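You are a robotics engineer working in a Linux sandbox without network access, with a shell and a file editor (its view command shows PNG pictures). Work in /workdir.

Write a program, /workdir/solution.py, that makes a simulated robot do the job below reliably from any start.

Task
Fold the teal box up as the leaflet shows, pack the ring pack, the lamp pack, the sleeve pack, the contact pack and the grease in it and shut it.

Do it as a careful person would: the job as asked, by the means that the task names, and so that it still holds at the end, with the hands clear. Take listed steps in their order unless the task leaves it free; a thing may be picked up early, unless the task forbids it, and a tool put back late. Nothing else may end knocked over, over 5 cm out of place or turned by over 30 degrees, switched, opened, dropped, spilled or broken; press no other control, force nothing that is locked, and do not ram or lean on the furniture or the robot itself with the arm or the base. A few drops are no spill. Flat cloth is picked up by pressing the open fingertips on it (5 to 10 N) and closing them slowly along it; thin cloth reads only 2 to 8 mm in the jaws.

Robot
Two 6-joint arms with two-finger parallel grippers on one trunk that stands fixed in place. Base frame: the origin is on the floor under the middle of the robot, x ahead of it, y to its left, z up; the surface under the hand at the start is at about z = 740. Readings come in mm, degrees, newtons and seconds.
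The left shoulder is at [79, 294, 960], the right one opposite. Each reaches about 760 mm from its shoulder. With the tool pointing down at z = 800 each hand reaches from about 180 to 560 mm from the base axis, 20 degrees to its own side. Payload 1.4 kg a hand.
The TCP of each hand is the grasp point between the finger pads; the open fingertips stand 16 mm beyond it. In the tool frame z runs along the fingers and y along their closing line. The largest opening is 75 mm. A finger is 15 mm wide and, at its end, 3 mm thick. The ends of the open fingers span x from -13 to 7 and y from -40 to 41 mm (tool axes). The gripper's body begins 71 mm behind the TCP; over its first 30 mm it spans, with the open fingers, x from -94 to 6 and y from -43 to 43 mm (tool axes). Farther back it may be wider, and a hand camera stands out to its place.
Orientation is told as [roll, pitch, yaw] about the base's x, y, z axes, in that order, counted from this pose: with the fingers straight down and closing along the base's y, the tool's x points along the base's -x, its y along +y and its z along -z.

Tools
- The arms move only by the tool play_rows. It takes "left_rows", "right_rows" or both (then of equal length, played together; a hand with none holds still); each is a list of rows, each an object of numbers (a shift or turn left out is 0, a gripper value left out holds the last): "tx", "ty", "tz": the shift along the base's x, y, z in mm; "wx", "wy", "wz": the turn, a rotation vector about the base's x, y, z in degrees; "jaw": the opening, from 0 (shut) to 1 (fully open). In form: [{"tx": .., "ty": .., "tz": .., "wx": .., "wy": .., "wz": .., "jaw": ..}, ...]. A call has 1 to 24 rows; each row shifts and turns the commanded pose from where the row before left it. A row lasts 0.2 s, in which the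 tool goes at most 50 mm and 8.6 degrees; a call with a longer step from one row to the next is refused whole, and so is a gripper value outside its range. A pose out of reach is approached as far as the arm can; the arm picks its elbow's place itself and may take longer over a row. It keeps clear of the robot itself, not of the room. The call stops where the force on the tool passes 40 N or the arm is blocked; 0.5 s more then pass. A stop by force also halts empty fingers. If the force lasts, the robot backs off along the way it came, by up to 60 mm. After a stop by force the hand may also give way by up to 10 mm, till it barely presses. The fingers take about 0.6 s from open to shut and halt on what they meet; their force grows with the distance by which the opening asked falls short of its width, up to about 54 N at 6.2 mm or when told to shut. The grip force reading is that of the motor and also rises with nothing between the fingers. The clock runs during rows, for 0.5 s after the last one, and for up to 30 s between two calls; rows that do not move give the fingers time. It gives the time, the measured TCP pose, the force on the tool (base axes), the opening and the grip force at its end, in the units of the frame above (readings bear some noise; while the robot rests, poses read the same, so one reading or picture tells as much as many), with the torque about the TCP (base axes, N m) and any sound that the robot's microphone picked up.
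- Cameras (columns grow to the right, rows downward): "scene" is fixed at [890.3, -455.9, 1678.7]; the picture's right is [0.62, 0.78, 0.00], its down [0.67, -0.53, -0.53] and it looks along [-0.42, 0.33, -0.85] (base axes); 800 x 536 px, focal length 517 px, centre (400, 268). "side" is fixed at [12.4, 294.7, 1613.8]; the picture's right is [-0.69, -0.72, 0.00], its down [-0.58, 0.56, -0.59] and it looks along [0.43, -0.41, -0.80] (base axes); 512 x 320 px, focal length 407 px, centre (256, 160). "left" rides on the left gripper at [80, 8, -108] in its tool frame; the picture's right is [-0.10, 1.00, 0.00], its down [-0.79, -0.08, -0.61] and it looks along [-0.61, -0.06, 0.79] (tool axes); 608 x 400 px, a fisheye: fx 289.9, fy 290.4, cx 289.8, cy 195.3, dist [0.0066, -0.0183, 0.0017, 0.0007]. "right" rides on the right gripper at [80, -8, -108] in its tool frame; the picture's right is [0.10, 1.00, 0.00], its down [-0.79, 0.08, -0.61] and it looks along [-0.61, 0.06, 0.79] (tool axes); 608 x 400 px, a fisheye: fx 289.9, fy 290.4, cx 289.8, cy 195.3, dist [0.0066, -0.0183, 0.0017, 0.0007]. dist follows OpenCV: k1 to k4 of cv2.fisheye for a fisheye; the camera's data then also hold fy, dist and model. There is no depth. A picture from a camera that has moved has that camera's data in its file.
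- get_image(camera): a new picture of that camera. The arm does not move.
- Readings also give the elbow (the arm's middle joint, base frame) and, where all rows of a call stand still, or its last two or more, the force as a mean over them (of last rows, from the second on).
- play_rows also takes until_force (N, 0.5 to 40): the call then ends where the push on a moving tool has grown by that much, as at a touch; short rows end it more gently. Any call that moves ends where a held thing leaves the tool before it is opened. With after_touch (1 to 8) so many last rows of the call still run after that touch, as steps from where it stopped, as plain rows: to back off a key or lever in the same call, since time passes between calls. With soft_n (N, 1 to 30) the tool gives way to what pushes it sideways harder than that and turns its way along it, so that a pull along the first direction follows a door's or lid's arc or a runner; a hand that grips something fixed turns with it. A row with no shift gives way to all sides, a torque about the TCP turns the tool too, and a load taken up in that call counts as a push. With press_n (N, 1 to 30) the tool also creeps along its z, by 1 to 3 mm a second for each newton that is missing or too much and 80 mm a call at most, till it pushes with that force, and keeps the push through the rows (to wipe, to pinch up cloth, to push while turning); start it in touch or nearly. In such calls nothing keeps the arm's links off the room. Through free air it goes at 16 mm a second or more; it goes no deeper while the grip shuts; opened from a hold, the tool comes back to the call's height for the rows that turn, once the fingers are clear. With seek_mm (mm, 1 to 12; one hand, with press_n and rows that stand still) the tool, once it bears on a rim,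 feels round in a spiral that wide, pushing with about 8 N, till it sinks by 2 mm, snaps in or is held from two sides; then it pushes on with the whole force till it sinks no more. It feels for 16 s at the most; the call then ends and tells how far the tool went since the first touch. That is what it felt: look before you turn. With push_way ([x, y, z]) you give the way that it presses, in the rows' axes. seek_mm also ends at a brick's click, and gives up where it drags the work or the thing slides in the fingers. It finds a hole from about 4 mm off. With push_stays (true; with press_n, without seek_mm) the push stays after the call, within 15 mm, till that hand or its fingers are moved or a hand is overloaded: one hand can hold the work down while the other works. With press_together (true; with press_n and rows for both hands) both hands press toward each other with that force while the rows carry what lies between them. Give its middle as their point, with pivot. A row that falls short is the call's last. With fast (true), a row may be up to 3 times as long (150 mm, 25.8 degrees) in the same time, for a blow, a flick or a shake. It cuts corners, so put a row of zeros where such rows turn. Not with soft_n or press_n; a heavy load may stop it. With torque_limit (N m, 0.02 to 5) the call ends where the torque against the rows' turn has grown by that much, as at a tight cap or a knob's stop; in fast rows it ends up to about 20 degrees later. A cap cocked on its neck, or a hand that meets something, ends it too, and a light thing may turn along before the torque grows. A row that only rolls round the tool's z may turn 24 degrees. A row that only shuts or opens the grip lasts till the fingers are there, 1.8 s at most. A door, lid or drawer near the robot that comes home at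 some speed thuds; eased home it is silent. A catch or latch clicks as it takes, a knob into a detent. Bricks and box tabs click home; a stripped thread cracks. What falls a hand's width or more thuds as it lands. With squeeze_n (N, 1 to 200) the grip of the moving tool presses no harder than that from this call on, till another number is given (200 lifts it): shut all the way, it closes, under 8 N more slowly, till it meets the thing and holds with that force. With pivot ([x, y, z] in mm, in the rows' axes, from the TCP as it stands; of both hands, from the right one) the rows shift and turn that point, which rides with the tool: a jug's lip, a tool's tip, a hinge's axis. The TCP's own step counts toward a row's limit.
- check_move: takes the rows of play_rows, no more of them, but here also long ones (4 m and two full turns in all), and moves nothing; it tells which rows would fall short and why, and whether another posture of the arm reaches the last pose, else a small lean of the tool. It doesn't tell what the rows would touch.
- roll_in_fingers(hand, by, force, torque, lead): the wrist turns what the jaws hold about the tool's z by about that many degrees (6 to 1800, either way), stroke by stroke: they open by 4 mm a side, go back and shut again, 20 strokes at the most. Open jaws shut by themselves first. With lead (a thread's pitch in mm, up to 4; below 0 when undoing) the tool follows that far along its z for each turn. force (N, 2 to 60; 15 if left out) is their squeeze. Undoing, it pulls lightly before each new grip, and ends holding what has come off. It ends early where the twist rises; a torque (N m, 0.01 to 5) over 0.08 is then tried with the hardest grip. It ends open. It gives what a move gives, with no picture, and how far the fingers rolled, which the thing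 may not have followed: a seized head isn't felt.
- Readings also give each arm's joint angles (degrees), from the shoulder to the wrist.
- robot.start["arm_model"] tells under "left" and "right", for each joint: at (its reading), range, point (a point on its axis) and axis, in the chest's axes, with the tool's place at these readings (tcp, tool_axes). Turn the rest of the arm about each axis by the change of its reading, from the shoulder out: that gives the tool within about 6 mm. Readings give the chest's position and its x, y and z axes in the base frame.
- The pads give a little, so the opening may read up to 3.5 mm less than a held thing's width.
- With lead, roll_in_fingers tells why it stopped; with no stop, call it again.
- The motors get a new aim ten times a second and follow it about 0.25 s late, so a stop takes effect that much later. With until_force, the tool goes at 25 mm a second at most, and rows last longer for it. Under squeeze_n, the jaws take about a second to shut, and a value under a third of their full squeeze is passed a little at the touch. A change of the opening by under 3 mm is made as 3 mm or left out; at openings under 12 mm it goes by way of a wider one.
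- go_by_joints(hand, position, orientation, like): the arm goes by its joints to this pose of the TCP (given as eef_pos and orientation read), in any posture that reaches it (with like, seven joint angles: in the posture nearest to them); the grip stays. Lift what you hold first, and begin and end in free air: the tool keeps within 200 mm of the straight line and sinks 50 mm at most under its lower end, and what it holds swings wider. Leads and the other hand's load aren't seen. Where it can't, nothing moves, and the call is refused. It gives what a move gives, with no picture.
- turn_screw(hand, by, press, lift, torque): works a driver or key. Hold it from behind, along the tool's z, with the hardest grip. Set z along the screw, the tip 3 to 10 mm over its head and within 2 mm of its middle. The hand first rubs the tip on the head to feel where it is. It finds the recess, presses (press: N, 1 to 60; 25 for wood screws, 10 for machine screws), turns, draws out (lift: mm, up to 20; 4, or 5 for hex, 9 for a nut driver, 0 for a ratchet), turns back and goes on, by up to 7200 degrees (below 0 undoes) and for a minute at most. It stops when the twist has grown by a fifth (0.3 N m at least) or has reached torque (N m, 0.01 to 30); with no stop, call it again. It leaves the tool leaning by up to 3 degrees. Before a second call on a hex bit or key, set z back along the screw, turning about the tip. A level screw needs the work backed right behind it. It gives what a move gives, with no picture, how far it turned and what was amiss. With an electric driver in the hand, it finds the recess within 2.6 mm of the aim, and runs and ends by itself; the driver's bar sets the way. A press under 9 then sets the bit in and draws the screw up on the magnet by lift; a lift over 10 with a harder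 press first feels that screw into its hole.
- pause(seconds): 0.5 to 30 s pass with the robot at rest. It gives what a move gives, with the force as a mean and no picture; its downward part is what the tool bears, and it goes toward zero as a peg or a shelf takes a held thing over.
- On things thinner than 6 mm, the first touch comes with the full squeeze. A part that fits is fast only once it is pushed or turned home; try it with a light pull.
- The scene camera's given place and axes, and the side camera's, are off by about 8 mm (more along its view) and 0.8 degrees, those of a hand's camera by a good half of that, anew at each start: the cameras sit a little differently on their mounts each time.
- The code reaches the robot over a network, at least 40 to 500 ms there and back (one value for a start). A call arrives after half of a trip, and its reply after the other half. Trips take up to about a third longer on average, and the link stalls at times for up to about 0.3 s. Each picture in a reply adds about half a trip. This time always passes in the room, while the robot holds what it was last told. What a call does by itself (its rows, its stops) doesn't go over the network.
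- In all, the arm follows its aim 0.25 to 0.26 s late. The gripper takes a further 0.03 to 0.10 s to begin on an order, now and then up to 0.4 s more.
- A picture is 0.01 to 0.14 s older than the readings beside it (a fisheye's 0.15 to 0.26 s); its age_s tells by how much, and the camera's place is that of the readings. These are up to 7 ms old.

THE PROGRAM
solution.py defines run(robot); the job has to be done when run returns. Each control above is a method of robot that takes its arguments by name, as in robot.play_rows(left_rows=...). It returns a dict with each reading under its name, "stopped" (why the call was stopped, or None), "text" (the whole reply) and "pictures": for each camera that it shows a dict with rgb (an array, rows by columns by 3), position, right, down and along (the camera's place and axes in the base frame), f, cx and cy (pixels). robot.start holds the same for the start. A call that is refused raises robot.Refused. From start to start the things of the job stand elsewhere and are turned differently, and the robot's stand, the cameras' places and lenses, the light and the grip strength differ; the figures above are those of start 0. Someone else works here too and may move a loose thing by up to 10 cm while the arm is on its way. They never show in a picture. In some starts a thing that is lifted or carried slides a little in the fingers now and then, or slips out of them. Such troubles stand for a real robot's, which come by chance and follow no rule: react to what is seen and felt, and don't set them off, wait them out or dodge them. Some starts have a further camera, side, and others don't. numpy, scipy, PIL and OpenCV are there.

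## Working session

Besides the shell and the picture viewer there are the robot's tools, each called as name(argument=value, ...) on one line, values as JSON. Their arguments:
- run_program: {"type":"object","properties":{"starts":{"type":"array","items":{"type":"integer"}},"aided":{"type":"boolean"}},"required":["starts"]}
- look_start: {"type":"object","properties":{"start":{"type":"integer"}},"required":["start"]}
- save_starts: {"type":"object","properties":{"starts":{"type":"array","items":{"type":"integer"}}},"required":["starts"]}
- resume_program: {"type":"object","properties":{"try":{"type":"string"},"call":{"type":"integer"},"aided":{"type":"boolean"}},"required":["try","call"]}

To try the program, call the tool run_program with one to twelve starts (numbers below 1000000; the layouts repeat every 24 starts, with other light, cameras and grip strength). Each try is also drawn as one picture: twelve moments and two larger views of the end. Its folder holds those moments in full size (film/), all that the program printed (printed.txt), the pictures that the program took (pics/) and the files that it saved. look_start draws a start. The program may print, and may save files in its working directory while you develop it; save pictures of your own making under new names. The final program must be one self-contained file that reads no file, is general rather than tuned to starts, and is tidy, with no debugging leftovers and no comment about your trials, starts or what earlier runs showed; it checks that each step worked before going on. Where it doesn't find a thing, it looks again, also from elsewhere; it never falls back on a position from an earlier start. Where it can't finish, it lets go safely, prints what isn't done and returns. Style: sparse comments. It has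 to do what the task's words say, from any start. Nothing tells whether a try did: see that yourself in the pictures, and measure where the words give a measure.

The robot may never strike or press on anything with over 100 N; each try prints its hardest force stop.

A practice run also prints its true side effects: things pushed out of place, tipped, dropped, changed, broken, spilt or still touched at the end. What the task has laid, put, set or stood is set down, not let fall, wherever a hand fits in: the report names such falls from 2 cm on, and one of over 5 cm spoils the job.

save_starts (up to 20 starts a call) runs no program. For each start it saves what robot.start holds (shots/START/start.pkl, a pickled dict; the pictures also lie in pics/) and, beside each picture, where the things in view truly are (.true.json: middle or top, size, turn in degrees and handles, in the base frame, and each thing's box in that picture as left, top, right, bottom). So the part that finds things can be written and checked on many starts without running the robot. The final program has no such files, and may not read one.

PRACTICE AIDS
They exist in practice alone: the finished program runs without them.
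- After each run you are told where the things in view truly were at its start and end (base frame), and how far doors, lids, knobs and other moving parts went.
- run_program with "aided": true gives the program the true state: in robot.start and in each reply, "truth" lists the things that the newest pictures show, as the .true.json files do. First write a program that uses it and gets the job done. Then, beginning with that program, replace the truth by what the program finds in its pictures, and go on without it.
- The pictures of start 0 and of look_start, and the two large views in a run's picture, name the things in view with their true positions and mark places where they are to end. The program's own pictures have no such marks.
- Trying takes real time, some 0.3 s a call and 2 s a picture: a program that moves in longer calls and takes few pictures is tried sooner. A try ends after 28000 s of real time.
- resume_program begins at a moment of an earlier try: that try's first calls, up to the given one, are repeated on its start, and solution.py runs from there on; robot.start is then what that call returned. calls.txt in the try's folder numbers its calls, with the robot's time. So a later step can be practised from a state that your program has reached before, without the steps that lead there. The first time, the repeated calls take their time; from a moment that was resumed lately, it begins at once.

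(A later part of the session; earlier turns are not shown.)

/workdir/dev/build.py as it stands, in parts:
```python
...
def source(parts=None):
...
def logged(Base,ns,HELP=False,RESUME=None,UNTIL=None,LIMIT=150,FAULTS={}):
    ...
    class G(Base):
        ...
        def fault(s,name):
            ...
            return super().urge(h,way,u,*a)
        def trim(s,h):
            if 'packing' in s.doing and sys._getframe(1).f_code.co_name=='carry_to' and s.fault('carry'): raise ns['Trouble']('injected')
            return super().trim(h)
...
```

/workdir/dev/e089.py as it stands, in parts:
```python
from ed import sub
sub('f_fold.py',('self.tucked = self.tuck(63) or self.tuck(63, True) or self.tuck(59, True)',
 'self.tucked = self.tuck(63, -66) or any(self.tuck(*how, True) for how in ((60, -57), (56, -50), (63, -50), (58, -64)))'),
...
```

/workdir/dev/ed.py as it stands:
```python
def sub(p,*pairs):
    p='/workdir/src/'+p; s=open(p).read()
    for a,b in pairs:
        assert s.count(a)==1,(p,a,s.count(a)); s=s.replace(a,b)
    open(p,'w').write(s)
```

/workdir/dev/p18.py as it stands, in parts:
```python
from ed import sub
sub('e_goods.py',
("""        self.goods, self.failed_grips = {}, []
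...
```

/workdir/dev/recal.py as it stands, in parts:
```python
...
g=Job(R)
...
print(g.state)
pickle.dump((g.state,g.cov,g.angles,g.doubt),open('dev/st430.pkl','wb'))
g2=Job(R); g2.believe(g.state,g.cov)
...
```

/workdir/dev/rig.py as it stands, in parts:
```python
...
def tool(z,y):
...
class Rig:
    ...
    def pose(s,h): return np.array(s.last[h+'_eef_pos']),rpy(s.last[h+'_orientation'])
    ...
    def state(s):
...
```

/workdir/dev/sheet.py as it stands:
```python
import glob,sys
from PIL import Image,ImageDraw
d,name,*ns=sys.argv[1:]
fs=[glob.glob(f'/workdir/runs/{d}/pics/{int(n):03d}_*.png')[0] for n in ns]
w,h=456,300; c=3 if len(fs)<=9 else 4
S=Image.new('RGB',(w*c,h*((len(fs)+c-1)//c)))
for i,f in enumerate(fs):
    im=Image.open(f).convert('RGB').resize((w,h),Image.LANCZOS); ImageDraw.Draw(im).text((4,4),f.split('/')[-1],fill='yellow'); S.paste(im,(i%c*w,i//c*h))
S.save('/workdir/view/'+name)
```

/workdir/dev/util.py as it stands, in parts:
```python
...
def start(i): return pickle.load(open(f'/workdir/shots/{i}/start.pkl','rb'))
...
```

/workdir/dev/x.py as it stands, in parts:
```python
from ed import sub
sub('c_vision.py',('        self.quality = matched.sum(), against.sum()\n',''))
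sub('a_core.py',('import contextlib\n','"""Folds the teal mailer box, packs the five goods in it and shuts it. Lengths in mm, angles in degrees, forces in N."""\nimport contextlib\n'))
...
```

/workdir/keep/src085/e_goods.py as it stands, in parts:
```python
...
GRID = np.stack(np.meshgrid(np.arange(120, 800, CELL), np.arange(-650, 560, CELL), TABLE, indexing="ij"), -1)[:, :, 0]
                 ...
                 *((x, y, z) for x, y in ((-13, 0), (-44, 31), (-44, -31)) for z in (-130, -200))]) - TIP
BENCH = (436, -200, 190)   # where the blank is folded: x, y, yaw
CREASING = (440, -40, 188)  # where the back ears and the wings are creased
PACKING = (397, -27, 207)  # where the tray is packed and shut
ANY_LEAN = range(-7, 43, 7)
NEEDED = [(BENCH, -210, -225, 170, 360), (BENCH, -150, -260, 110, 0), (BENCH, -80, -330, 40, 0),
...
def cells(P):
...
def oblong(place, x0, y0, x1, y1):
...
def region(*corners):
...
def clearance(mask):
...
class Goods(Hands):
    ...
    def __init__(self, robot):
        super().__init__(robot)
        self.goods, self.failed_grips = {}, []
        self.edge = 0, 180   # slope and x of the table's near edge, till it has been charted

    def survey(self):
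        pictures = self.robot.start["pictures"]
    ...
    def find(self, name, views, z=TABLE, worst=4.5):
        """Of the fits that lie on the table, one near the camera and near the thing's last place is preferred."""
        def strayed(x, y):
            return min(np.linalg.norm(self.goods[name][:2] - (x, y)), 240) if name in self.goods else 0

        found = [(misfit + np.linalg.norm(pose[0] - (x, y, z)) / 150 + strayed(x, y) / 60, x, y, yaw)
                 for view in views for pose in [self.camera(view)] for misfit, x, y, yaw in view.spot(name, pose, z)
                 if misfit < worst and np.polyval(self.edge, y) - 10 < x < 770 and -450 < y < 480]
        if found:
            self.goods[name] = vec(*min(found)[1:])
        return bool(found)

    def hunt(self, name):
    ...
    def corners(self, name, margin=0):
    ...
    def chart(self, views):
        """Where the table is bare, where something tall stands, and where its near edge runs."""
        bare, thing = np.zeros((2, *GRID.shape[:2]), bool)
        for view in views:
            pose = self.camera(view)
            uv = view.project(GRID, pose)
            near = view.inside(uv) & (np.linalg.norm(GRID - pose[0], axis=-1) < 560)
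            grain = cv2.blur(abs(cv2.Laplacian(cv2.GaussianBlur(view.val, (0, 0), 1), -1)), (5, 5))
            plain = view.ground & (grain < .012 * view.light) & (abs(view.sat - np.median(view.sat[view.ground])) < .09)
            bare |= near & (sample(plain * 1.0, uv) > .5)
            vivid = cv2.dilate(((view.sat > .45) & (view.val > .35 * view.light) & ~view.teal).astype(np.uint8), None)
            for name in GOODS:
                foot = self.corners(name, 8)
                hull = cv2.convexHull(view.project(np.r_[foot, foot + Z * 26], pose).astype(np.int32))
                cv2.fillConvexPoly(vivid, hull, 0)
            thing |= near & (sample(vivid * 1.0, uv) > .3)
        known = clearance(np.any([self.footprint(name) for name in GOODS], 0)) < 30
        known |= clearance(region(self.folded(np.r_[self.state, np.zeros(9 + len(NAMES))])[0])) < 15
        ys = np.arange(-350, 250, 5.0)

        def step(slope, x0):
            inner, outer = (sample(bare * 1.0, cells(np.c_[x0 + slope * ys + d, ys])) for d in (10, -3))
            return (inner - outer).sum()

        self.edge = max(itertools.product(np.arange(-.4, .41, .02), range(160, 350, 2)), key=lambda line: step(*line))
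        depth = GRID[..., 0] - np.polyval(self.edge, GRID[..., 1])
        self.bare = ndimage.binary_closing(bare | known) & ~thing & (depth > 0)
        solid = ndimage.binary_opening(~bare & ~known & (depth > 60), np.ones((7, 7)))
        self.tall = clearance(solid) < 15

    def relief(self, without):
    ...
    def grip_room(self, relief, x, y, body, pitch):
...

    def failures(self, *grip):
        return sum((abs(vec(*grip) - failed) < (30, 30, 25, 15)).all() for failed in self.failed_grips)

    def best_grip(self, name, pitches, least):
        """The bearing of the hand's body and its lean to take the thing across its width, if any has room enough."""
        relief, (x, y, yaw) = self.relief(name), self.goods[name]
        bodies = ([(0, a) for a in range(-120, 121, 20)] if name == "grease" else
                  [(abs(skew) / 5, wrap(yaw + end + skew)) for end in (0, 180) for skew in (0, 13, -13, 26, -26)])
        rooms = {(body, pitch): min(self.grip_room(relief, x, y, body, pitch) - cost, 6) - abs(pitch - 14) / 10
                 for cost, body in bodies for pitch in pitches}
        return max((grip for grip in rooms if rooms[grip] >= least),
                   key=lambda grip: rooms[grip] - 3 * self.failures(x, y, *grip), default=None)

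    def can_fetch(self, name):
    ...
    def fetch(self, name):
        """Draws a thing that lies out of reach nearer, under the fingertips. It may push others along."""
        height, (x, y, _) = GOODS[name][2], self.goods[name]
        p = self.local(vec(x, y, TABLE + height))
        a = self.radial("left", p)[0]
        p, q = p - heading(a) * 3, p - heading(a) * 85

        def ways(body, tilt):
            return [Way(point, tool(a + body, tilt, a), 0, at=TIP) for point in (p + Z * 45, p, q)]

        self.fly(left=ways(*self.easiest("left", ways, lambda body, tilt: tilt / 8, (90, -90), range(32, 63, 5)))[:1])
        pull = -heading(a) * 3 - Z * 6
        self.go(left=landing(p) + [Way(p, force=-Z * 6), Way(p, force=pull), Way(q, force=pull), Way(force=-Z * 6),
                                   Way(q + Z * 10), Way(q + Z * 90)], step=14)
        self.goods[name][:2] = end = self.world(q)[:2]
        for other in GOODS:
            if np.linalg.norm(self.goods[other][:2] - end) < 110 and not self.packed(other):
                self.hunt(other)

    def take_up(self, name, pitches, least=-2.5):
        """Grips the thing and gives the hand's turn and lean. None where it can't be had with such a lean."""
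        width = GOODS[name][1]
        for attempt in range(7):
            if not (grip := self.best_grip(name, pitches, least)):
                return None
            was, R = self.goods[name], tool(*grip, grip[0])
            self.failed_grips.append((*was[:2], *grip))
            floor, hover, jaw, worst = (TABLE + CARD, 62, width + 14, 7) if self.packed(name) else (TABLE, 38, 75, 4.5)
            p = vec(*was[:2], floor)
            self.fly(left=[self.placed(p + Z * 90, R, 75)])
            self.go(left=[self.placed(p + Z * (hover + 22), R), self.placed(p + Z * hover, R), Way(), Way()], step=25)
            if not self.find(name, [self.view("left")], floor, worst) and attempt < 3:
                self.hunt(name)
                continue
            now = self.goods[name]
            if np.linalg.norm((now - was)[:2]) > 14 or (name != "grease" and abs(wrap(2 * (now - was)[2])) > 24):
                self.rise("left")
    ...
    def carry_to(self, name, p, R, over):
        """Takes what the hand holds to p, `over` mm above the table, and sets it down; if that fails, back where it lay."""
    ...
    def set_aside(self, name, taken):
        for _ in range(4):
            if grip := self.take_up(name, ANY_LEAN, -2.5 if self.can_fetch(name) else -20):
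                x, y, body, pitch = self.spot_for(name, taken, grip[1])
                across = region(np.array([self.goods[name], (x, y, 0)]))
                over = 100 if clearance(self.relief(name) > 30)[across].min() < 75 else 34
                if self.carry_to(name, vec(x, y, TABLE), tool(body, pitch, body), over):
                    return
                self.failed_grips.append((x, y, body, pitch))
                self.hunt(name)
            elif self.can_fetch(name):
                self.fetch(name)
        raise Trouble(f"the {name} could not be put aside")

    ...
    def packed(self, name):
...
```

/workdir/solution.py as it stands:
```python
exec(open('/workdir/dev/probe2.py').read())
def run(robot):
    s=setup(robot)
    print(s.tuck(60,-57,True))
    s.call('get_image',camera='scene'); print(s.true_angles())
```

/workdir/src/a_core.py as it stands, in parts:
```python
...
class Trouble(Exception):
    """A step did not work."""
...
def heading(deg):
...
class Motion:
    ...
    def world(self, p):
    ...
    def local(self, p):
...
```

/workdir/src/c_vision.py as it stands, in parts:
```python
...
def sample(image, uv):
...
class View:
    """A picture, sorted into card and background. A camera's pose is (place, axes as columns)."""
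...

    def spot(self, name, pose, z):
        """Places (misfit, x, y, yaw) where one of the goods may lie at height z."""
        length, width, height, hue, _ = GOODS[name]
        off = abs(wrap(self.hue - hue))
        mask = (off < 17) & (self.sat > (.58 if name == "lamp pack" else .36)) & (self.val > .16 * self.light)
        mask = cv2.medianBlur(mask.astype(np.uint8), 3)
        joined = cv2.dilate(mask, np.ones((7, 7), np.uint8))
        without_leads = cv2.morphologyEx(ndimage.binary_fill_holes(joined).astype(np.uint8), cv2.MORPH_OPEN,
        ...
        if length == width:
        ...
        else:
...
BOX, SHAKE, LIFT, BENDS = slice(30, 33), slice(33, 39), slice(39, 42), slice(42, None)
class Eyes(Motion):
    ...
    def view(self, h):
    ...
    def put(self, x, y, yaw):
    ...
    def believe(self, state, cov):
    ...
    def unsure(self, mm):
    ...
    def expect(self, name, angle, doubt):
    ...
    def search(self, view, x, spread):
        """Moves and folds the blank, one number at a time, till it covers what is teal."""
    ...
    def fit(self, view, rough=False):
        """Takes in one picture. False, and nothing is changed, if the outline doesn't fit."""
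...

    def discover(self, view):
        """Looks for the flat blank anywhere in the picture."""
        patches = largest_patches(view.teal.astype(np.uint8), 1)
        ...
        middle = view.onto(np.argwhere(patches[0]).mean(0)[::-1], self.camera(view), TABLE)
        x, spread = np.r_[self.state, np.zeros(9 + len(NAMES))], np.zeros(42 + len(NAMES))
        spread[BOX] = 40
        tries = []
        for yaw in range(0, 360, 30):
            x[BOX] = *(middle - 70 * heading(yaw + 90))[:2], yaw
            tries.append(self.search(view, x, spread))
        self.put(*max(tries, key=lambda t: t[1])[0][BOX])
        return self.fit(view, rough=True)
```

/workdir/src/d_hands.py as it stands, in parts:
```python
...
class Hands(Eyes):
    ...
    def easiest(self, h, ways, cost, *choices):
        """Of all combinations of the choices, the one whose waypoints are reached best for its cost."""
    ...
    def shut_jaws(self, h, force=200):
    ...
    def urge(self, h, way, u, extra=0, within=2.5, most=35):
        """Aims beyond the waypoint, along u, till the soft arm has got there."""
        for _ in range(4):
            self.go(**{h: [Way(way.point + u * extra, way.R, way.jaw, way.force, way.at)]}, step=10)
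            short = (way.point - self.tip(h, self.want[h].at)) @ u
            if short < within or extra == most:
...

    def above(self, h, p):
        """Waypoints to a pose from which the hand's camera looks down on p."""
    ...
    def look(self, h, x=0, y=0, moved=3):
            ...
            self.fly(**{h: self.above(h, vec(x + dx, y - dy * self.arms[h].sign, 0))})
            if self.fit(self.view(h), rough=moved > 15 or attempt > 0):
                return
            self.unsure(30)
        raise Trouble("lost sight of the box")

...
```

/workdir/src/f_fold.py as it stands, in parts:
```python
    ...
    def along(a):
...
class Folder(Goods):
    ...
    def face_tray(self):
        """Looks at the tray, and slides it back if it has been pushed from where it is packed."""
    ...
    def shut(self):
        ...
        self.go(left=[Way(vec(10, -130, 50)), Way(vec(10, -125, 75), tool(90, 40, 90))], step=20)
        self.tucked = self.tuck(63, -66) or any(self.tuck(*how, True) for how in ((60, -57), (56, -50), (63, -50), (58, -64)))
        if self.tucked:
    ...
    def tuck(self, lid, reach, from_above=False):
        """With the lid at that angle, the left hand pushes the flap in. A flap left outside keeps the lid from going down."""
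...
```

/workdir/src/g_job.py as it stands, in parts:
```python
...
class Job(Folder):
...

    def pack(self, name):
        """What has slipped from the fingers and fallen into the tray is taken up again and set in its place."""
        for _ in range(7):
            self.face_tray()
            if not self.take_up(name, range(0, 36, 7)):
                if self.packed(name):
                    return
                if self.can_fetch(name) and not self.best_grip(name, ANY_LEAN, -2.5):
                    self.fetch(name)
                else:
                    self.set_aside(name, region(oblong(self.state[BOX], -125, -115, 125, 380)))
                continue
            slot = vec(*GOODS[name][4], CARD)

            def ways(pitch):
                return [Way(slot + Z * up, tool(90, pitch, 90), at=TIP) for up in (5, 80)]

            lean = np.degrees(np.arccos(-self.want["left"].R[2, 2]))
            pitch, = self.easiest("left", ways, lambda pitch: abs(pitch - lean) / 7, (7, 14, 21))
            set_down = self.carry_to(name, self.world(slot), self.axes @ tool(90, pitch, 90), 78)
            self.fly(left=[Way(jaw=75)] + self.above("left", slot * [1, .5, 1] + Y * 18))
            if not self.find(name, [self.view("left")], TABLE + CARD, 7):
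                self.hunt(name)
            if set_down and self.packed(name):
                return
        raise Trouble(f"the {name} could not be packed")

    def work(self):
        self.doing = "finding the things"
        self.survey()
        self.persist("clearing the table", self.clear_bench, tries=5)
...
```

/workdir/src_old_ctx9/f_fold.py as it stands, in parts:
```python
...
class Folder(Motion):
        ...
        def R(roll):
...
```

View /workdir/view/a.png

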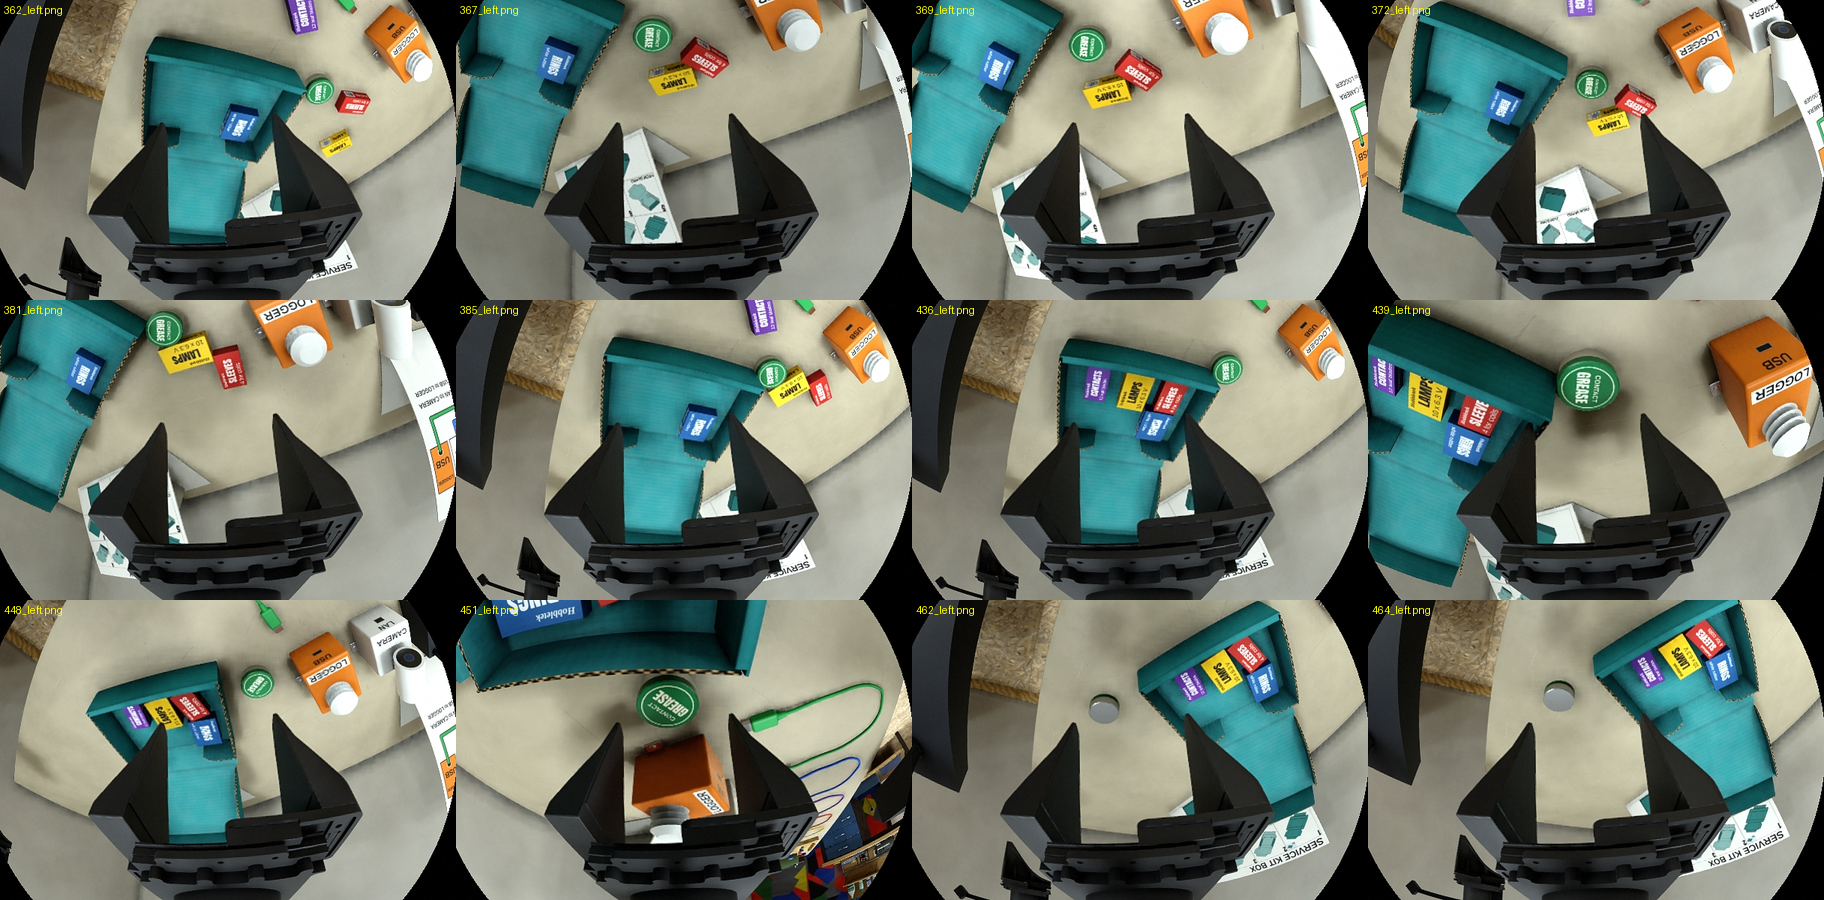

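```bash
cd /workdir; cat > dev/e090.py <<'EOF'
from ed import sub
sub('f_fold.py',('self.tuck(63, -66) or','self.tuck(63, -64) or'))
sub('c_vision.py',('''        """Looks for the flat blank anywhere in the picture."""''','''        """Looks for the box anywhere in the picture."""'''),
('''        x, spread = np.r_[self.state, np.zeros(9 + len(NAMES))], np.zeros(42 + len(NAMES))
        spread[BOX] = 40
        tries = []
        for yaw in range(0, 360, 30):
            x[BOX] = *(middle - 70 * heading(yaw + 90))[:2], yaw
            tries.append(self.search(view, x, spread))
        self.put(*max(tries, key=lambda t: t[1])[0][BOX])
        return self.fit(view, rough=True)''',
'''        x, spread = np.r_[self.state, np.zeros(9), [self.angles[n] for n in NAMES]], np.zeros(42 + len(NAMES))
        spread[BOX] = 40
        tries, was = [], self.state[BOX].copy()
        for yaw in yaws:
            x[BOX] = *(middle - 70 * heading(yaw + 90))[:2], yaw
            tries.append(self.search(view, x, spread))
        self.put(*max(tries, key=lambda t: t[1])[0][BOX])
        if not (found := self.fit(view, rough=True)):
            self.put(*was)
        return found'''),
('def discover(self, view):','def discover(self, view, yaws=range(0, 360, 30)):'))
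sub('d_hands.py',('''            if self.fit(self.view(h), rough=moved > 15 or attempt > 0):
                return
            self.unsure(30)
''','''            view = self.view(h)
            if self.fit(view, rough=moved > 15 or attempt > 0):
                return
            self.unsure(30)
        if not self.discover(view, self.state[BOX][2] + np.arange(-60, 61, 20)):
    '''))
sub('e_goods.py',
('''        self.edge = 0, 180   # slope and x of the table's near edge, till it has been charted
''','''        self.edge = 0, 180   # slope and x of the table's near edge, till it has been charted
        self.foreign = np.zeros(GRID.shape[:2])
'''),
('''        found = [(misfit + np.linalg.norm(pose[0] - (x, y, z)) / 150 + strayed(x, y) / 60, x, y, yaw)
''','''        def allowed(x, y):
            return 4.5 if sample(self.foreign, cells(vec(x, y, z)[None]))[0] else worst

        found = [(misfit + np.linalg.norm(pose[0] - (x, y, z)) / 150 + strayed(x, y) / 60, x, y, yaw)
'''),
('if misfit < worst and np.polyval','if misfit < allowed(x, y) and np.polyval'),
('''"""Where the table is bare, where something tall stands, and where its near edge runs."""''',
 '''"""Where the table is bare, where other things lie or stand tall, and where its near edge runs."""'''),
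('''        self.tall = clearance(solid) < 15
''','''        self.tall, self.foreign = clearance(solid) < 15, (clearance(thing & ~known) < 15) * 1.0
'''),
('''    def failures(self, *grip):''','''    def tray_gap(self, P):
        """How near the points come to the tray from outside."""
        return (abs(self.local(P)[:, :2]) - (103, 88)).max(1).min() if self.angles["front"] > 45 else np.inf

    def finger_room(self, name, body):
        half = GOODS[name][1] / 2 + 10
        gap = self.tray_gap(oblong((*self.goods[name][:2], body), -7, -half, 16, half))
        return np.inf if self.packed(name) else max(gap, -9) / 3 - 3

    def failures(self, *grip):'''),
('''        rooms = {(body, pitch): min(self.grip_room(relief, x, y, body, pitch) - cost, 6) - abs(pitch - 14) / 10
                 for cost, body in bodies for pitch in pitches}''',
'''        rooms = {(body, pitch): min(self.grip_room(relief, x, y, body, pitch) - cost, self.finger_room(name, body), 6)
                 - abs(pitch - 14) / 10 for cost, body in bodies for pitch in pitches}'''),
('def best_grip(self, name, pitches, least):','def best_grip(self, name, pitches, least=-2.5):'),
('''        """Draws a thing that lies out of reach nearer, under the fingertips. It may push others along."""''',
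 '''        """Draws a thing that can't be gripped where it lies nearer, under the fingertips. It may push others along."""'''),
('''        p, q = p - heading(a) * 3, p - heading(a) * 85
''','''        room = clearance(self.relief(name) > 30)

        def merit(off):
            track = self.origin + (p - np.outer((45, 85, 130), heading(a + off))) @ self.axes.T
            return min(sample(room, cells(track)).min(), 45) - abs(off) / 3

        u = -heading(a + max(range(-45, 46, 15), key=merit))
        p, q = p + u * 3, p + u * 85
'''),
('pull = -heading(a) * 3 - Z * 6','pull = u * 3 - Z * 6'),
('''        """Grips the thing and gives the hand's turn and lean. None where it can't be had with such a lean."""''',
 '''        """Grips the thing and gives the hand's turn and lean, or None if it hasn't got it."""'''),
('''            floor, hover, jaw, worst = (TABLE + CARD, 62, width + 14, 7) if self.packed(name) else (TABLE, 38, 75, 4.5)
''','''            floor, hover, worst = (TABLE + CARD, 62, 7) if self.packed(name) else (TABLE, 38, 4.5)
            jaw = width + 14 if self.tray_gap(self.corners(name)) < 35 else 75
'''),
('''            self.hunt(name)
        raise Trouble(f"the {name} could not be picked up")''','''            return self.hunt(name)
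        raise Trouble(f"the {name} could not be picked up")'''),
('''        for _ in range(4):
            if grip := self.take_up(name, ANY_LEAN, -2.5 if self.can_fetch(name) else -20):
''','''        for _ in range(10):
            least = -2.5 if self.can_fetch(name) else -20
            if self.can_fetch(name) and not self.best_grip(name, ANY_LEAN):
                self.fetch(name)
            elif grip := self.take_up(name, ANY_LEAN, least):
'''),
('''            elif self.can_fetch(name):
                self.fetch(name)
        raise''','''        raise'''),
('ANY_LEAN = range(-7, 43, 7)','ANY_LEAN, PACKING_LEAN = range(-7, 43, 7), range(0, 36, 7)'))
s=open('/workdir/src/g_job.py').read(); a=s.index('    def pack(self'); b=s.index('    def work(self')
s=s[:a]+'''    def pack(self, name):
        """What has slipped from the fingers and fallen into the tray is taken up again and set in its place."""
        for _ in range(12):
            self.face_tray()
            if self.best_grip(name, PACKING_LEAN):
                if self.take_up(name, PACKING_LEAN) and self.set_in(name):
                    return
            elif self.packed(name):
                return
            elif self.can_fetch(name) and not self.best_grip(name, ANY_LEAN):
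                self.fetch(name)
            else:
                self.set_aside(name, region(oblong(self.state[BOX], -125, -115, 125, 380)))
        raise Trouble(f"the {name} could not be packed")

    def set_in(self, name):
        slot = vec(*GOODS[name][4], CARD)

        def ways(pitch):
            return [Way(slot + Z * up, tool(90, pitch, 90), at=TIP) for up in (5, 80)]

        lean = np.degrees(np.arccos(-self.want["left"].R[2, 2]))
        pitch, = self.easiest("left", ways, lambda pitch: abs(pitch - lean) / 7, (7, 14, 21))
        set_down = self.carry_to(name, self.world(slot), self.axes @ tool(90, pitch, 90), 78)
        self.fly(left=[Way(jaw=75)] + self.above("left", slot * [1, .5, 1] + Y * 18))
        if not self.find(name, [self.view("left")], TABLE + CARD, 7):
            self.hunt(name)
        return set_down and self.packed(name)

'''+s[b:]
open('/workdir/src/g_job.py','w').write(s)
EOF
cd dev; python3 e090.py && cd .. && sed -n 114,130p src/d_hands.py; grep -n "def take_up" -A36 src/e_goods.py
```

```text
                                  (-6, 4, 14, 24, 34), (-40, 0, 40, 80))) + [Way()] * 2

    def look(self, h, x=0, y=0, moved=3):
        """Finds the box anew from above one of its points; if that fails, from round about."""
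        self.unsure(moved)
        self.rise(h)
        for attempt, (dx, dy) in enumerate(((0, 0), (-40, 30), (40, 60))):
            self.fly(**{h: self.above(h, vec(x + dx, y - dy * self.arms[h].sign, 0))})
            view = self.view(h)
            if self.fit(view, rough=moved > 15 or attempt > 0):
                return
            self.unsure(30)
        if not self.discover(view, self.state[BOX][2] + np.arange(-60, 61, 20)):
            raise Trouble("lost sight of the box")

    def measure(self, h, name, guess, doubt, x, y, moved=3):
        self.expect(name, guess, doubt)
204:    def take_up(self, name, pitches, least=-2.5):
205-        """Grips the thing and gives the hand's turn and lean, or None if it hasn't got it."""
206-        width = GOODS[name][1]
207-        for attempt in range(7):
208-            if not (grip := self.best_grip(name, pitches, least)):
209-                return None
210-            was, R = self.goods[name], tool(*grip, grip[0])
211-            self.failed_grips.append((*was[:2], *grip))
212-            floor, hover, worst = (TABLE + CARD, 62, 7) if self.packed(name) else (TABLE, 38, 4.5)
213-            jaw = width + 14 if self.tray_gap(self.corners(name)) < 35 else 75
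214-            p = vec(*was[:2], floor)
215-            self.fly(left=[self.placed(p + Z * 90, R, 75)])
216-            self.go(left=[self.placed(p + Z * (hover + 22), R), self.placed(p + Z * hover, R), Way(), Way()], step=25)
217-            if not self.find(name, [self.view("left")], floor, worst) and attempt < 3:
218-                self.hunt(name)
219-                continue
220-            now = self.goods[name]
221-            if np.linalg.norm((now - was)[:2]) > 14 or (name != "grease" and abs(wrap(2 * (now - was)[2])) > 24):
222-                self.rise("left")
223-                continue
224-            p = vec(*now[:2], floor)
225-            self.go(left=[self.placed(p + Z * (hover - 4), R, jaw), self.placed(p + Z * 34, R), Way()], step=8)
226-            self.trim("left")
227-            self.go(left=[self.placed(p + Z * 16, R)], step=12)
228-            self.urge("left", self.placed(p + Z * 7, R), -Z, 0, 4, 8)
229-            if abs(self.shut_jaws("left", 20) - width + 1) < 5:
230-                self.failed_grips.pop()
231-                return grip
232-            self.go(left=[Way(jaw=jaw)] * 3 + [self.placed(p + Z * 90, R)], squeeze_n=200)
233-            return self.hunt(name)
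234-        raise Trouble(f"the {name} could not be picked up")
235-
236-    def carry_to(self, name, p, R, over):
237-        """Takes what the hand holds to p, `over` mm above the table, and sets it down; if that fails, back where it lay."""
238-        width, start = GOODS[name][1], self.world(self.tip("left"))
239-        for goal, axes in ((p + Z * (start[2] - TABLE), R), (start, self.want["left"].R)):
240-            try:
```

```bash
cd /workdir; cat > dev/e091.py <<'EOF'
from ed import sub
sub('e_goods.py',
('''            return self.hunt(name)
''','''            self.hunt(name)
            return None
'''),
('''            floor, hover, worst = (TABLE + CARD, 62, 7) if self.packed(name) else (TABLE, 38, 4.5)
            jaw = width + 14 if self.tray_gap(self.corners(name)) < 35 else 75
''','''            floor, worst = (TABLE + CARD, 7) if self.packed(name) else (TABLE, 4.5)
            hover, jaw = (62, width + 14) if self.tray_gap(self.corners(name)) < 35 else (38, 75)
'''),
('''    def finger_room(self, name, body):
        half = GOODS[name][1] / 2 + 10
        gap = self.tray_gap(oblong((*self.goods[name][:2], body), -7, -half, 16, half))
        return np.inf if self.packed(name) else max(gap, -9) / 3 - 3
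''','''    def finger_room(self, name, body, pitch):
        fingers = FINGERS * (1, GOODS[name][1] / 2 + 10, 1) @ tool(body, pitch, body).T + (*self.goods[name][:2], TABLE)
        return np.inf if self.packed(name) else max(self.tray_gap(fingers), -9) / 3 - 3
'''),
('self.finger_room(name, body), 6)\n                 - abs(pitch - 14) / 10 for cost','self.finger_room(name, body, pitch), 6)\n                 - abs(pitch - 14) / 10 for cost'),
('BENCH = (436','FINGERS = np.array([(x, side, z) for side in (-1, 1) for x, z in ((7, 0), (-13, 0), (7, -45), (-16, -45), (-40, -45))])\nBENCH = (436'))
EOF
cd dev; python3 e091.py; cd ..; cat >> dev/recal.py <<'EOF'
if 'lost' in sys.argv:
    import time
    for n,a in (("back", 35), ("lid", 30), ("flap", 65)): g.expect(n,a,25)
    for n in (459,461):
        g.unsure(14); print(n,g.fit(view(n)),g.state[BOX],{k:round(a) for k,a in g.angles.items() if k in('back','lid','flap','near wing','far wing')})
    for n,a in (("back", 35), ("lid", 30), ("flap", 65)): g.expect(n,a,25)
    keep=pickle.dumps((g.state,g.cov,g.angles,g.doubt))
    for n in (484,486,488,499,502,505,507,513,517):
        st,cov,g.angles,g.doubt=pickle.loads(keep); g.believe(st,cov); g.unsure(50); v=view(n); t=time.time()
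        a=g.fit(v,True); b=a or g.discover(v,g.state[BOX][2]+np.arange(-60,61,20))
        print(n,a,b,g.state[BOX],{k:round(a) for k,a in g.angles.items() if k in('back','lid','flap')},round(time.time()-t,1))
EOF
sed -i 's/^pickle.dump/if len(sys.argv)<2: pickle.dump/' dev/recal.py; python3 dev/recal.py lost | tail -11; python3 dev/sheet.py 086_start430 a.png 416 459 461 484 486 488 499 502 505
```

```text
459 True [411.6 -25.  209. ] {'back': 47, 'lid': 51, 'flap': 69, 'near wing': 95, 'far wing': 104}
461 True [413.4 -23.7 209.1] {'back': 57, 'lid': 43, 'flap': 68, 'near wing': 95, 'far wing': 101}
484 False True [360.8  92.8 206. ] {'back': 50, 'lid': 29, 'flap': 81} 0.6
486 False True [360.6  98.4 205.4] {'back': 31, 'lid': 39, 'flap': 69} 0.5
488 False True [357.7  90.2 207.6] {'back': 29, 'lid': 40, 'flap': 68} 0.6
499 True True [394.   91.5 223.5] {'back': 38, 'lid': 53, 'flap': 65} 0.2
502 True True [403.2  90.7 223.1] {'back': 80, 'lid': 9, 'flap': 103} 0.1
505 True True [398.4  93.2 223.5] {'back': 46, 'lid': 45, 'flap': 77} 0.1
507 True True [398.9  94.7 223.7] {'back': 43, 'lid': 48, 'flap': 65} 0.1
513 True True [402.3 -23.  207.4] {'back': 79, 'lid': 10, 'flap': 104} 0.1
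517 True True [398.8 -22.8 208. ] {'back': 47, 'lid': 45, 'flap': 65} 0.1
```

View /workdir/view/a.png

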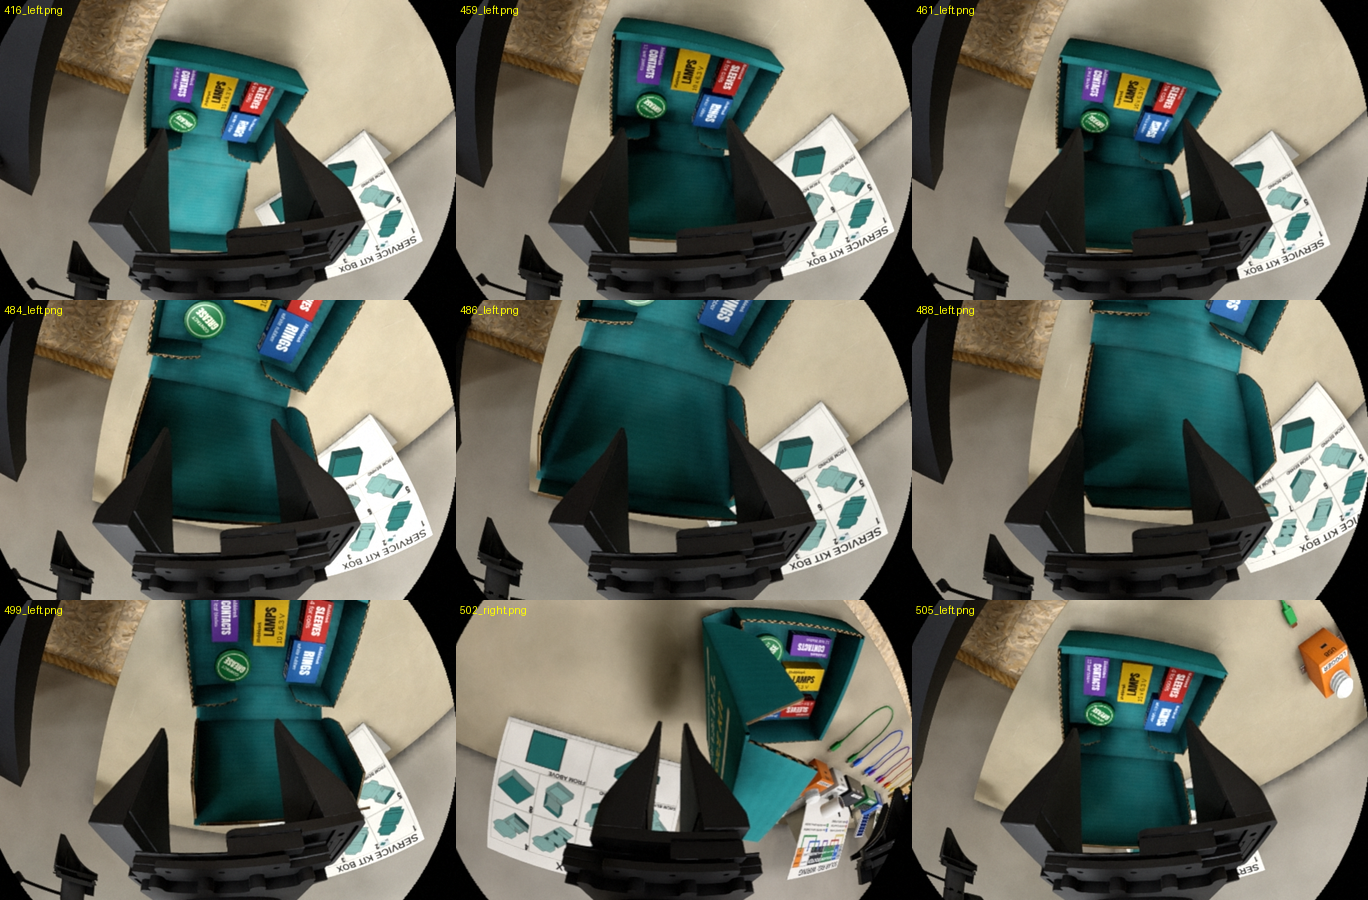

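```bash
cd /workdir; cat > dev/e092.py <<'EOF'
from ed import sub
sub('c_vision.py',
('''    def spot(self, name, pose, z):
        """Places (misfit, x, y, yaw) where one of the goods may lie at height z."""''',
'''    def spot(self, name, pose, z, upturned=False):
        """Places (misfit, x, y, yaw) where one of the goods may lie at height z. An upturned tin shows bare metal."""'''),
('''        mask = cv2.medianBlur(mask.astype(np.uint8), 3)
''','''        if upturned:
            blue = self.rgb[..., 2] / (self.rgb[..., 0] + 1)
            metal = (blue > 1.13 * np.median(blue[self.ground])) & (self.sat < .25) & (abs(self.val / self.light - .75) < .35)
            mask |= metal & (ndimage.distance_transform_edt(~ndimage.binary_opening(mask, np.ones((2, 2)))) < 70)
        mask = cv2.medianBlur(mask.astype(np.uint8), 3)
'''))
EOF
cd dev; python3 e092.py; cd ..; cat > dev/tin.py <<'EOF'
import sys,glob,json,pickle; sys.path.insert(0,'/workdir/dev')
import build; exec(build.source())
from PIL import Image
np.set_printoptions(precision=1,suppress=True,linewidth=200)
def pic(f):
    d=json.load(open(f[:-3]+'json')); d['rgb']=np.array(Image.open(f).convert('RGB')); return d
for n in (462,464,467,469,471,473,475,477,479,481,483,493,497,500,502,504,506,508,510,512):
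    v=View(pic(f'runs/086_start427/pics/{n}_left.png'))
    print(n,[np.round(r[:3],1).tolist() for r in v.spot('grease',v.pose,TABLE,True) if r[0]<9],'|',[np.round(r[:3],1).tolist() for r in v.spot('grease',v.pose,TABLE) if r[0]<9])
v=View(pic(f'runs/086_start427/pics/462_left.png')); print(v.rgb[143:147,258:262].mean((0,1)),v.light,np.median(v.rgb[v.ground],0))
EOF
python3 dev/tin.py
```

```text
462 [[5.6, 83.1, -93.5], [6.5, 80.6, -100.8]] | []
464 [[7.2, 85.5, -116.2]] | []
467 [[3.6, 473.0, 374.9], [7.7, 390.2, 335.9]] | [[7.6, 388.3, 335.1]]
469 [[3.3, 381.3, -119.6], [4.7, 379.4, -133.1]] | []
471 [] | []
473 [] | []
475 [[7.7, 92.7, -108.0]] | []
477 [[4.7, 471.6, 375.8], [7.7, 389.6, 335.8], [8.9, 479.2, 378.6]] | [[7.6, 387.7, 335.2]]
479 [] | []
481 [] | []
483 [] | []
493 [] | []
497 [] | []
500 [] | []
502 [[5.0, 474.1, 374.2], [7.8, 390.7, 335.9]] | [[7.6, 388.8, 335.3]]
504 [] | []
506 [] | []
508 [] | []
510 [] | []
512 [[3.9, 474.2, 373.8], [7.8, 389.1, 336.1]] | [[7.5, 387.6, 335.4]]
[130.  137.  136.4] 156.12512 [154.  152.5 133. ]
```

```bash
cd /workdir; cat > dev/e093.py <<'EOF'
from ed import sub
sub('c_vision.py',
('''    def spot(self, name, pose, z, upturned=False):
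        """Places (misfit, x, y, yaw) where one of the goods may lie at height z. An upturned tin shows bare metal."""''','''    def spot(self, name, pose, z):
        """Places (misfit, x, y, yaw) where one of the goods may lie at height z."""'''),
('''        if upturned:
            blue = self.rgb[..., 2] / (self.rgb[..., 0] + 1)
            metal = (blue > 1.13 * np.median(blue[self.ground])) & (self.sat < .25) & (abs(self.val / self.light - .75) < .35)
            mask |= metal & (ndimage.distance_transform_edt(~ndimage.binary_opening(mask, np.ones((2, 2)))) < 70)
''',''))
EOF
cd dev; python3 e093.py; cd ..; cat > dev/pk.py <<'EOF'
# offline: at the first packing step of logged runs, compare old and new grip choices
import sys,glob,pickle,re; sys.path.insert(0,'/workdir/dev')
import build
new={}; exec(build.source(),new); old={}; exec(open('/workdir/keep/solution085.py').read(),old)
import numpy as np
def make(ns,d):
    g=object.__new__(ns['Job']); d=dict(d); g.arms={h:ns['Arm'](h) for h in ns['HANDS']}; d.pop('want')
    for h,m in d.pop('arms').items(): g.arms[h].__dict__.update(m)
    g.__dict__.update(d); return g
for f in sorted(sum((glob.glob(f'/workdir/runs/{p}*/states.pkl') for p in sys.argv[1:]),[])):
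    S=pickle.load(open(f,'rb')); no=int(re.search(r'start(\d+)',f)[1]); o=[]
    for k,name in enumerate(new['GOODS']):
        if 17+k not in S: continue
        d=pickle.loads(S[17+k]); a,b=make(old,d),make(new,d)
        ga,gb=a.best_grip(name,range(0,36,7),-2.5),b.best_grip(name,range(0,36,7))
        gap=b.tray_gap(b.corners(name))
        if gap<35 or ga!=gb or not gb: o.append(f"{name[:2]} gap{gap:.0f} {ga and np.round(ga).tolist()}"+(f"->{gb and np.round(gb).tolist()}" if ga!=gb else ''))
    print(f[14:17],no,no%24,'fetch',open(f[:-10]+'out.txt').read().count(' fetch ')//3,'; '.join(o))
EOF
python3 dev/pk.py 081 082 083 084
```

```text
081 241 1 fetch 0 
081 254 14 fetch 1 ri gap152 None; la gap18 [-23.0, 14.0]->[-10.0, 7.0]
081 255 15 fetch 0 sl gap28 [-22.0, 14.0]
081 259 19 fetch 2 ri gap29 [4.0, 14.0]; la gap151 None
081 297 9 fetch 0 
081 298 10 fetch 0 
081 299 11 fetch 0 
081 304 16 fetch 0 ri gap36 [-50.0, 14.0]->[-37.0, 14.0]
081 305 17 fetch 1 gr gap34 [-40, 14]
081 308 20 fetch 2 ri gap197 None; la gap18 [-22.0, 14.0]->[-9.0, 7.0]
081 309 21 fetch 0 
081 311 23 fetch 0 
082 336 0 fetch 0 gr gap32 [-120, 14]
082 338 2 fetch 0 la gap26 [-22.0, 14.0]
082 339 3 fetch 0 
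082 341 5 fetch 0 co gap31 [-22.0, 14.0]
082 344 8 fetch 0 
082 345 9 fetch 0 
082 347 11 fetch 0 co gap30 [-21.0, 14.0]
082 348 12 fetch 0 la gap251 None
082 349 13 fetch 0 
082 354 18 fetch 0 la gap33 [-22.0, 14.0]
082 356 20 fetch 1 ri gap202 None; la gap19 [-22.0, 14.0]->[-9.0, 14.0]
082 359 23 fetch 0 
083 361 1 fetch 0 co gap12 [-133.0, 14.0]
083 364 4 fetch 0 
083 366 6 fetch 0 sl gap24 [-22.0, 14.0]->[-9.0, 14.0]
083 367 7 fetch 0 
083 370 10 fetch 0 
083 374 14 fetch 1 ri gap157 None; la gap20 [-25.0, 14.0]->[-12.0, 7.0]
083 375 15 fetch 0 sl gap26 [-22.0, 14.0]->[-9.0, 14.0]
083 376 16 fetch 0 
083 377 17 fetch 1 
083 379 19 fetch 0 
083 381 21 fetch 0 gr gap39 [-60, 14]->[80, 14]
083 382 22 fetch 0 
084 344 8 fetch 0 
084 345 9 fetch 0 
084 370 10 fetch 0 
084 379 19 fetch 2 la gap150 None; gr gap13 [-20, 14]->[60, 14]
084 385 1 fetch 0 
084 387 3 fetch 0 
084 388 4 fetch 0 
084 390 6 fetch 0 sl gap29 [-22.0, 14.0]
084 396 12 fetch 0 la gap241 None
084 399 15 fetch 0 sl gap29 [-21.0, 14.0]
084 402 18 fetch 0 la gap32 [-22.0, 14.0]
084 407 23 fetch 0 
```

```bash
cd /workdir; cat > dev/e094.py <<'EOF'
from ed import sub
sub('e_goods.py',
('''        rooms = {(body, pitch): min(self.grip_room(relief, x, y, body, pitch) - cost, self.finger_room(name, body, pitch), 6)
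                 - abs(pitch - 14) / 10 for cost, body in bodies for pitch in pitches}''',
'''        rooms = {(body, pitch): min(self.grip_room(relief, x, y, body, pitch), self.finger_room(name, body, pitch), 6 + cost)
                 - cost - abs(pitch - 14) / 10 for cost, body in bodies for pitch in pitches}'''),
('max(self.tray_gap(fingers), -9) / 3 - 3','max(self.tray_gap(fingers), -3) / 1.5 - 3'))
EOF
cd dev; python3 e094.py; cd ..; python3 dev/pk.py 081 082 083 084 | grep -- "->\|None"; cat > dev/fe.py <<'EOF'
exec(open('/workdir/dev/pk.py').read().split('for f in sorted')[0])
S=pickle.load(open('/workdir/runs/084_start379/states.pkl','rb'))
for k,name in ((18,'lamp pack'),):
    g=make(new,pickle.loads(S[k])); print({n:v.round() for n,v in g.goods.items()})
    g.fly=lambda **k:None; g.hunt=lambda n:None; g.go=lambda **k:print([w.point is not None and g.world(w.point).round() for w in k['left']][3:7])
    g.fetch(name); g.fetch(name)
    g.goods[name]=np.r_[g.world(np.array([-130,20,0.]))[:2],297]; print(g.goods[name],g.best_grip(name,range(-7,43,7)),g.can_fetch(name))
    for i in range(3): g.fetch(name); print(g.local(np.r_[g.goods[name][:2],0]).round(),g.best_grip(name,range(-7,43,7)))
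EOF
python3 dev/fe.py
```

```text
081 254 14 fetch 1 ri gap152 None; la gap18 [-23.0, 14.0]
081 259 19 fetch 2 ri gap29 [4.0, 14.0]; la gap151 None
081 308 20 fetch 2 ri gap197 None; la gap18 [-22.0, 14.0]
082 348 12 fetch 0 la gap251 None
082 356 20 fetch 1 ri gap202 None; la gap19 [-22.0, 14.0]
083 374 14 fetch 1 ri gap157 None; la gap20 [-25.0, 14.0]
084 379 19 fetch 2 la gap150 None; gr gap13 [-20, 14]->[40, 14]
084 396 12 fetch 0 la gap241 None
{'ring pack': array([466., -33., 119.]), 'lamp pack': array([673.,  79.,  90.]), 'sleeve pack': array([578., 157.,  44.]), 'contact pack': array([275., 110., 104.]), 'grease': array([501., 120., 158.])}
[array([670.,  80., 758.]), array([670.,  80., 762.]), array([670.,  80., 762.]), array([593., 108., 762.])]
[array([590., 109., 758.]), array([590., 109., 762.]), array([590., 109., 762.]), array([513., 137., 762.])]
[526.43185096  21.41955729 297.        ] None True
[array([526.,  24., 758.]), array([526.,  24., 762.]), array([526.,  24., 762.]), array([506., 104., 762.])]
[-151.  -62. -740.] (np.float64(-50.0), 14)
[array([504., 106., 758.]), array([504., 106., 762.]), array([504., 106., 762.]), array([455., 172., 762.])]
[-140. -147. -740.] (np.float64(-63.0), 14)
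[array([453., 173., 758.]), array([453., 173., 762.]), array([453., 173., 762.]), array([375., 199., 762.])]
[ -82. -208. -740.] (np.float64(-63.0), 14)
```

```bash
cd /workdir; python3 - <<'EOF'
p='dev/build.py'; s=open(p).read()
s=s.replace("        def trim(s,h):","""        def shut_jaws(s,h,force=200):
            r=super().shut_jaws(h,force)
            if force==20 and s.fault('miss '+s.doing.split()[0]): return 0
            return r
        def trim(s,h):""")
open(p,'w').write(s)
EOF
python3 dev/build.py LIMIT=95 "FAULTS={454:['tuck'],433:['tuck','tuck'],438:['tuck']*5,447:['miss packing'],449:['miss clearing'],448:['tuck']*3}"; cp -r src keep/src090; python3 -m pyflakes solution.py 2>/dev/null | head; python3 -c "import ast;ast.parse(open('solution.py').read())"
```

```text
(no output)
```

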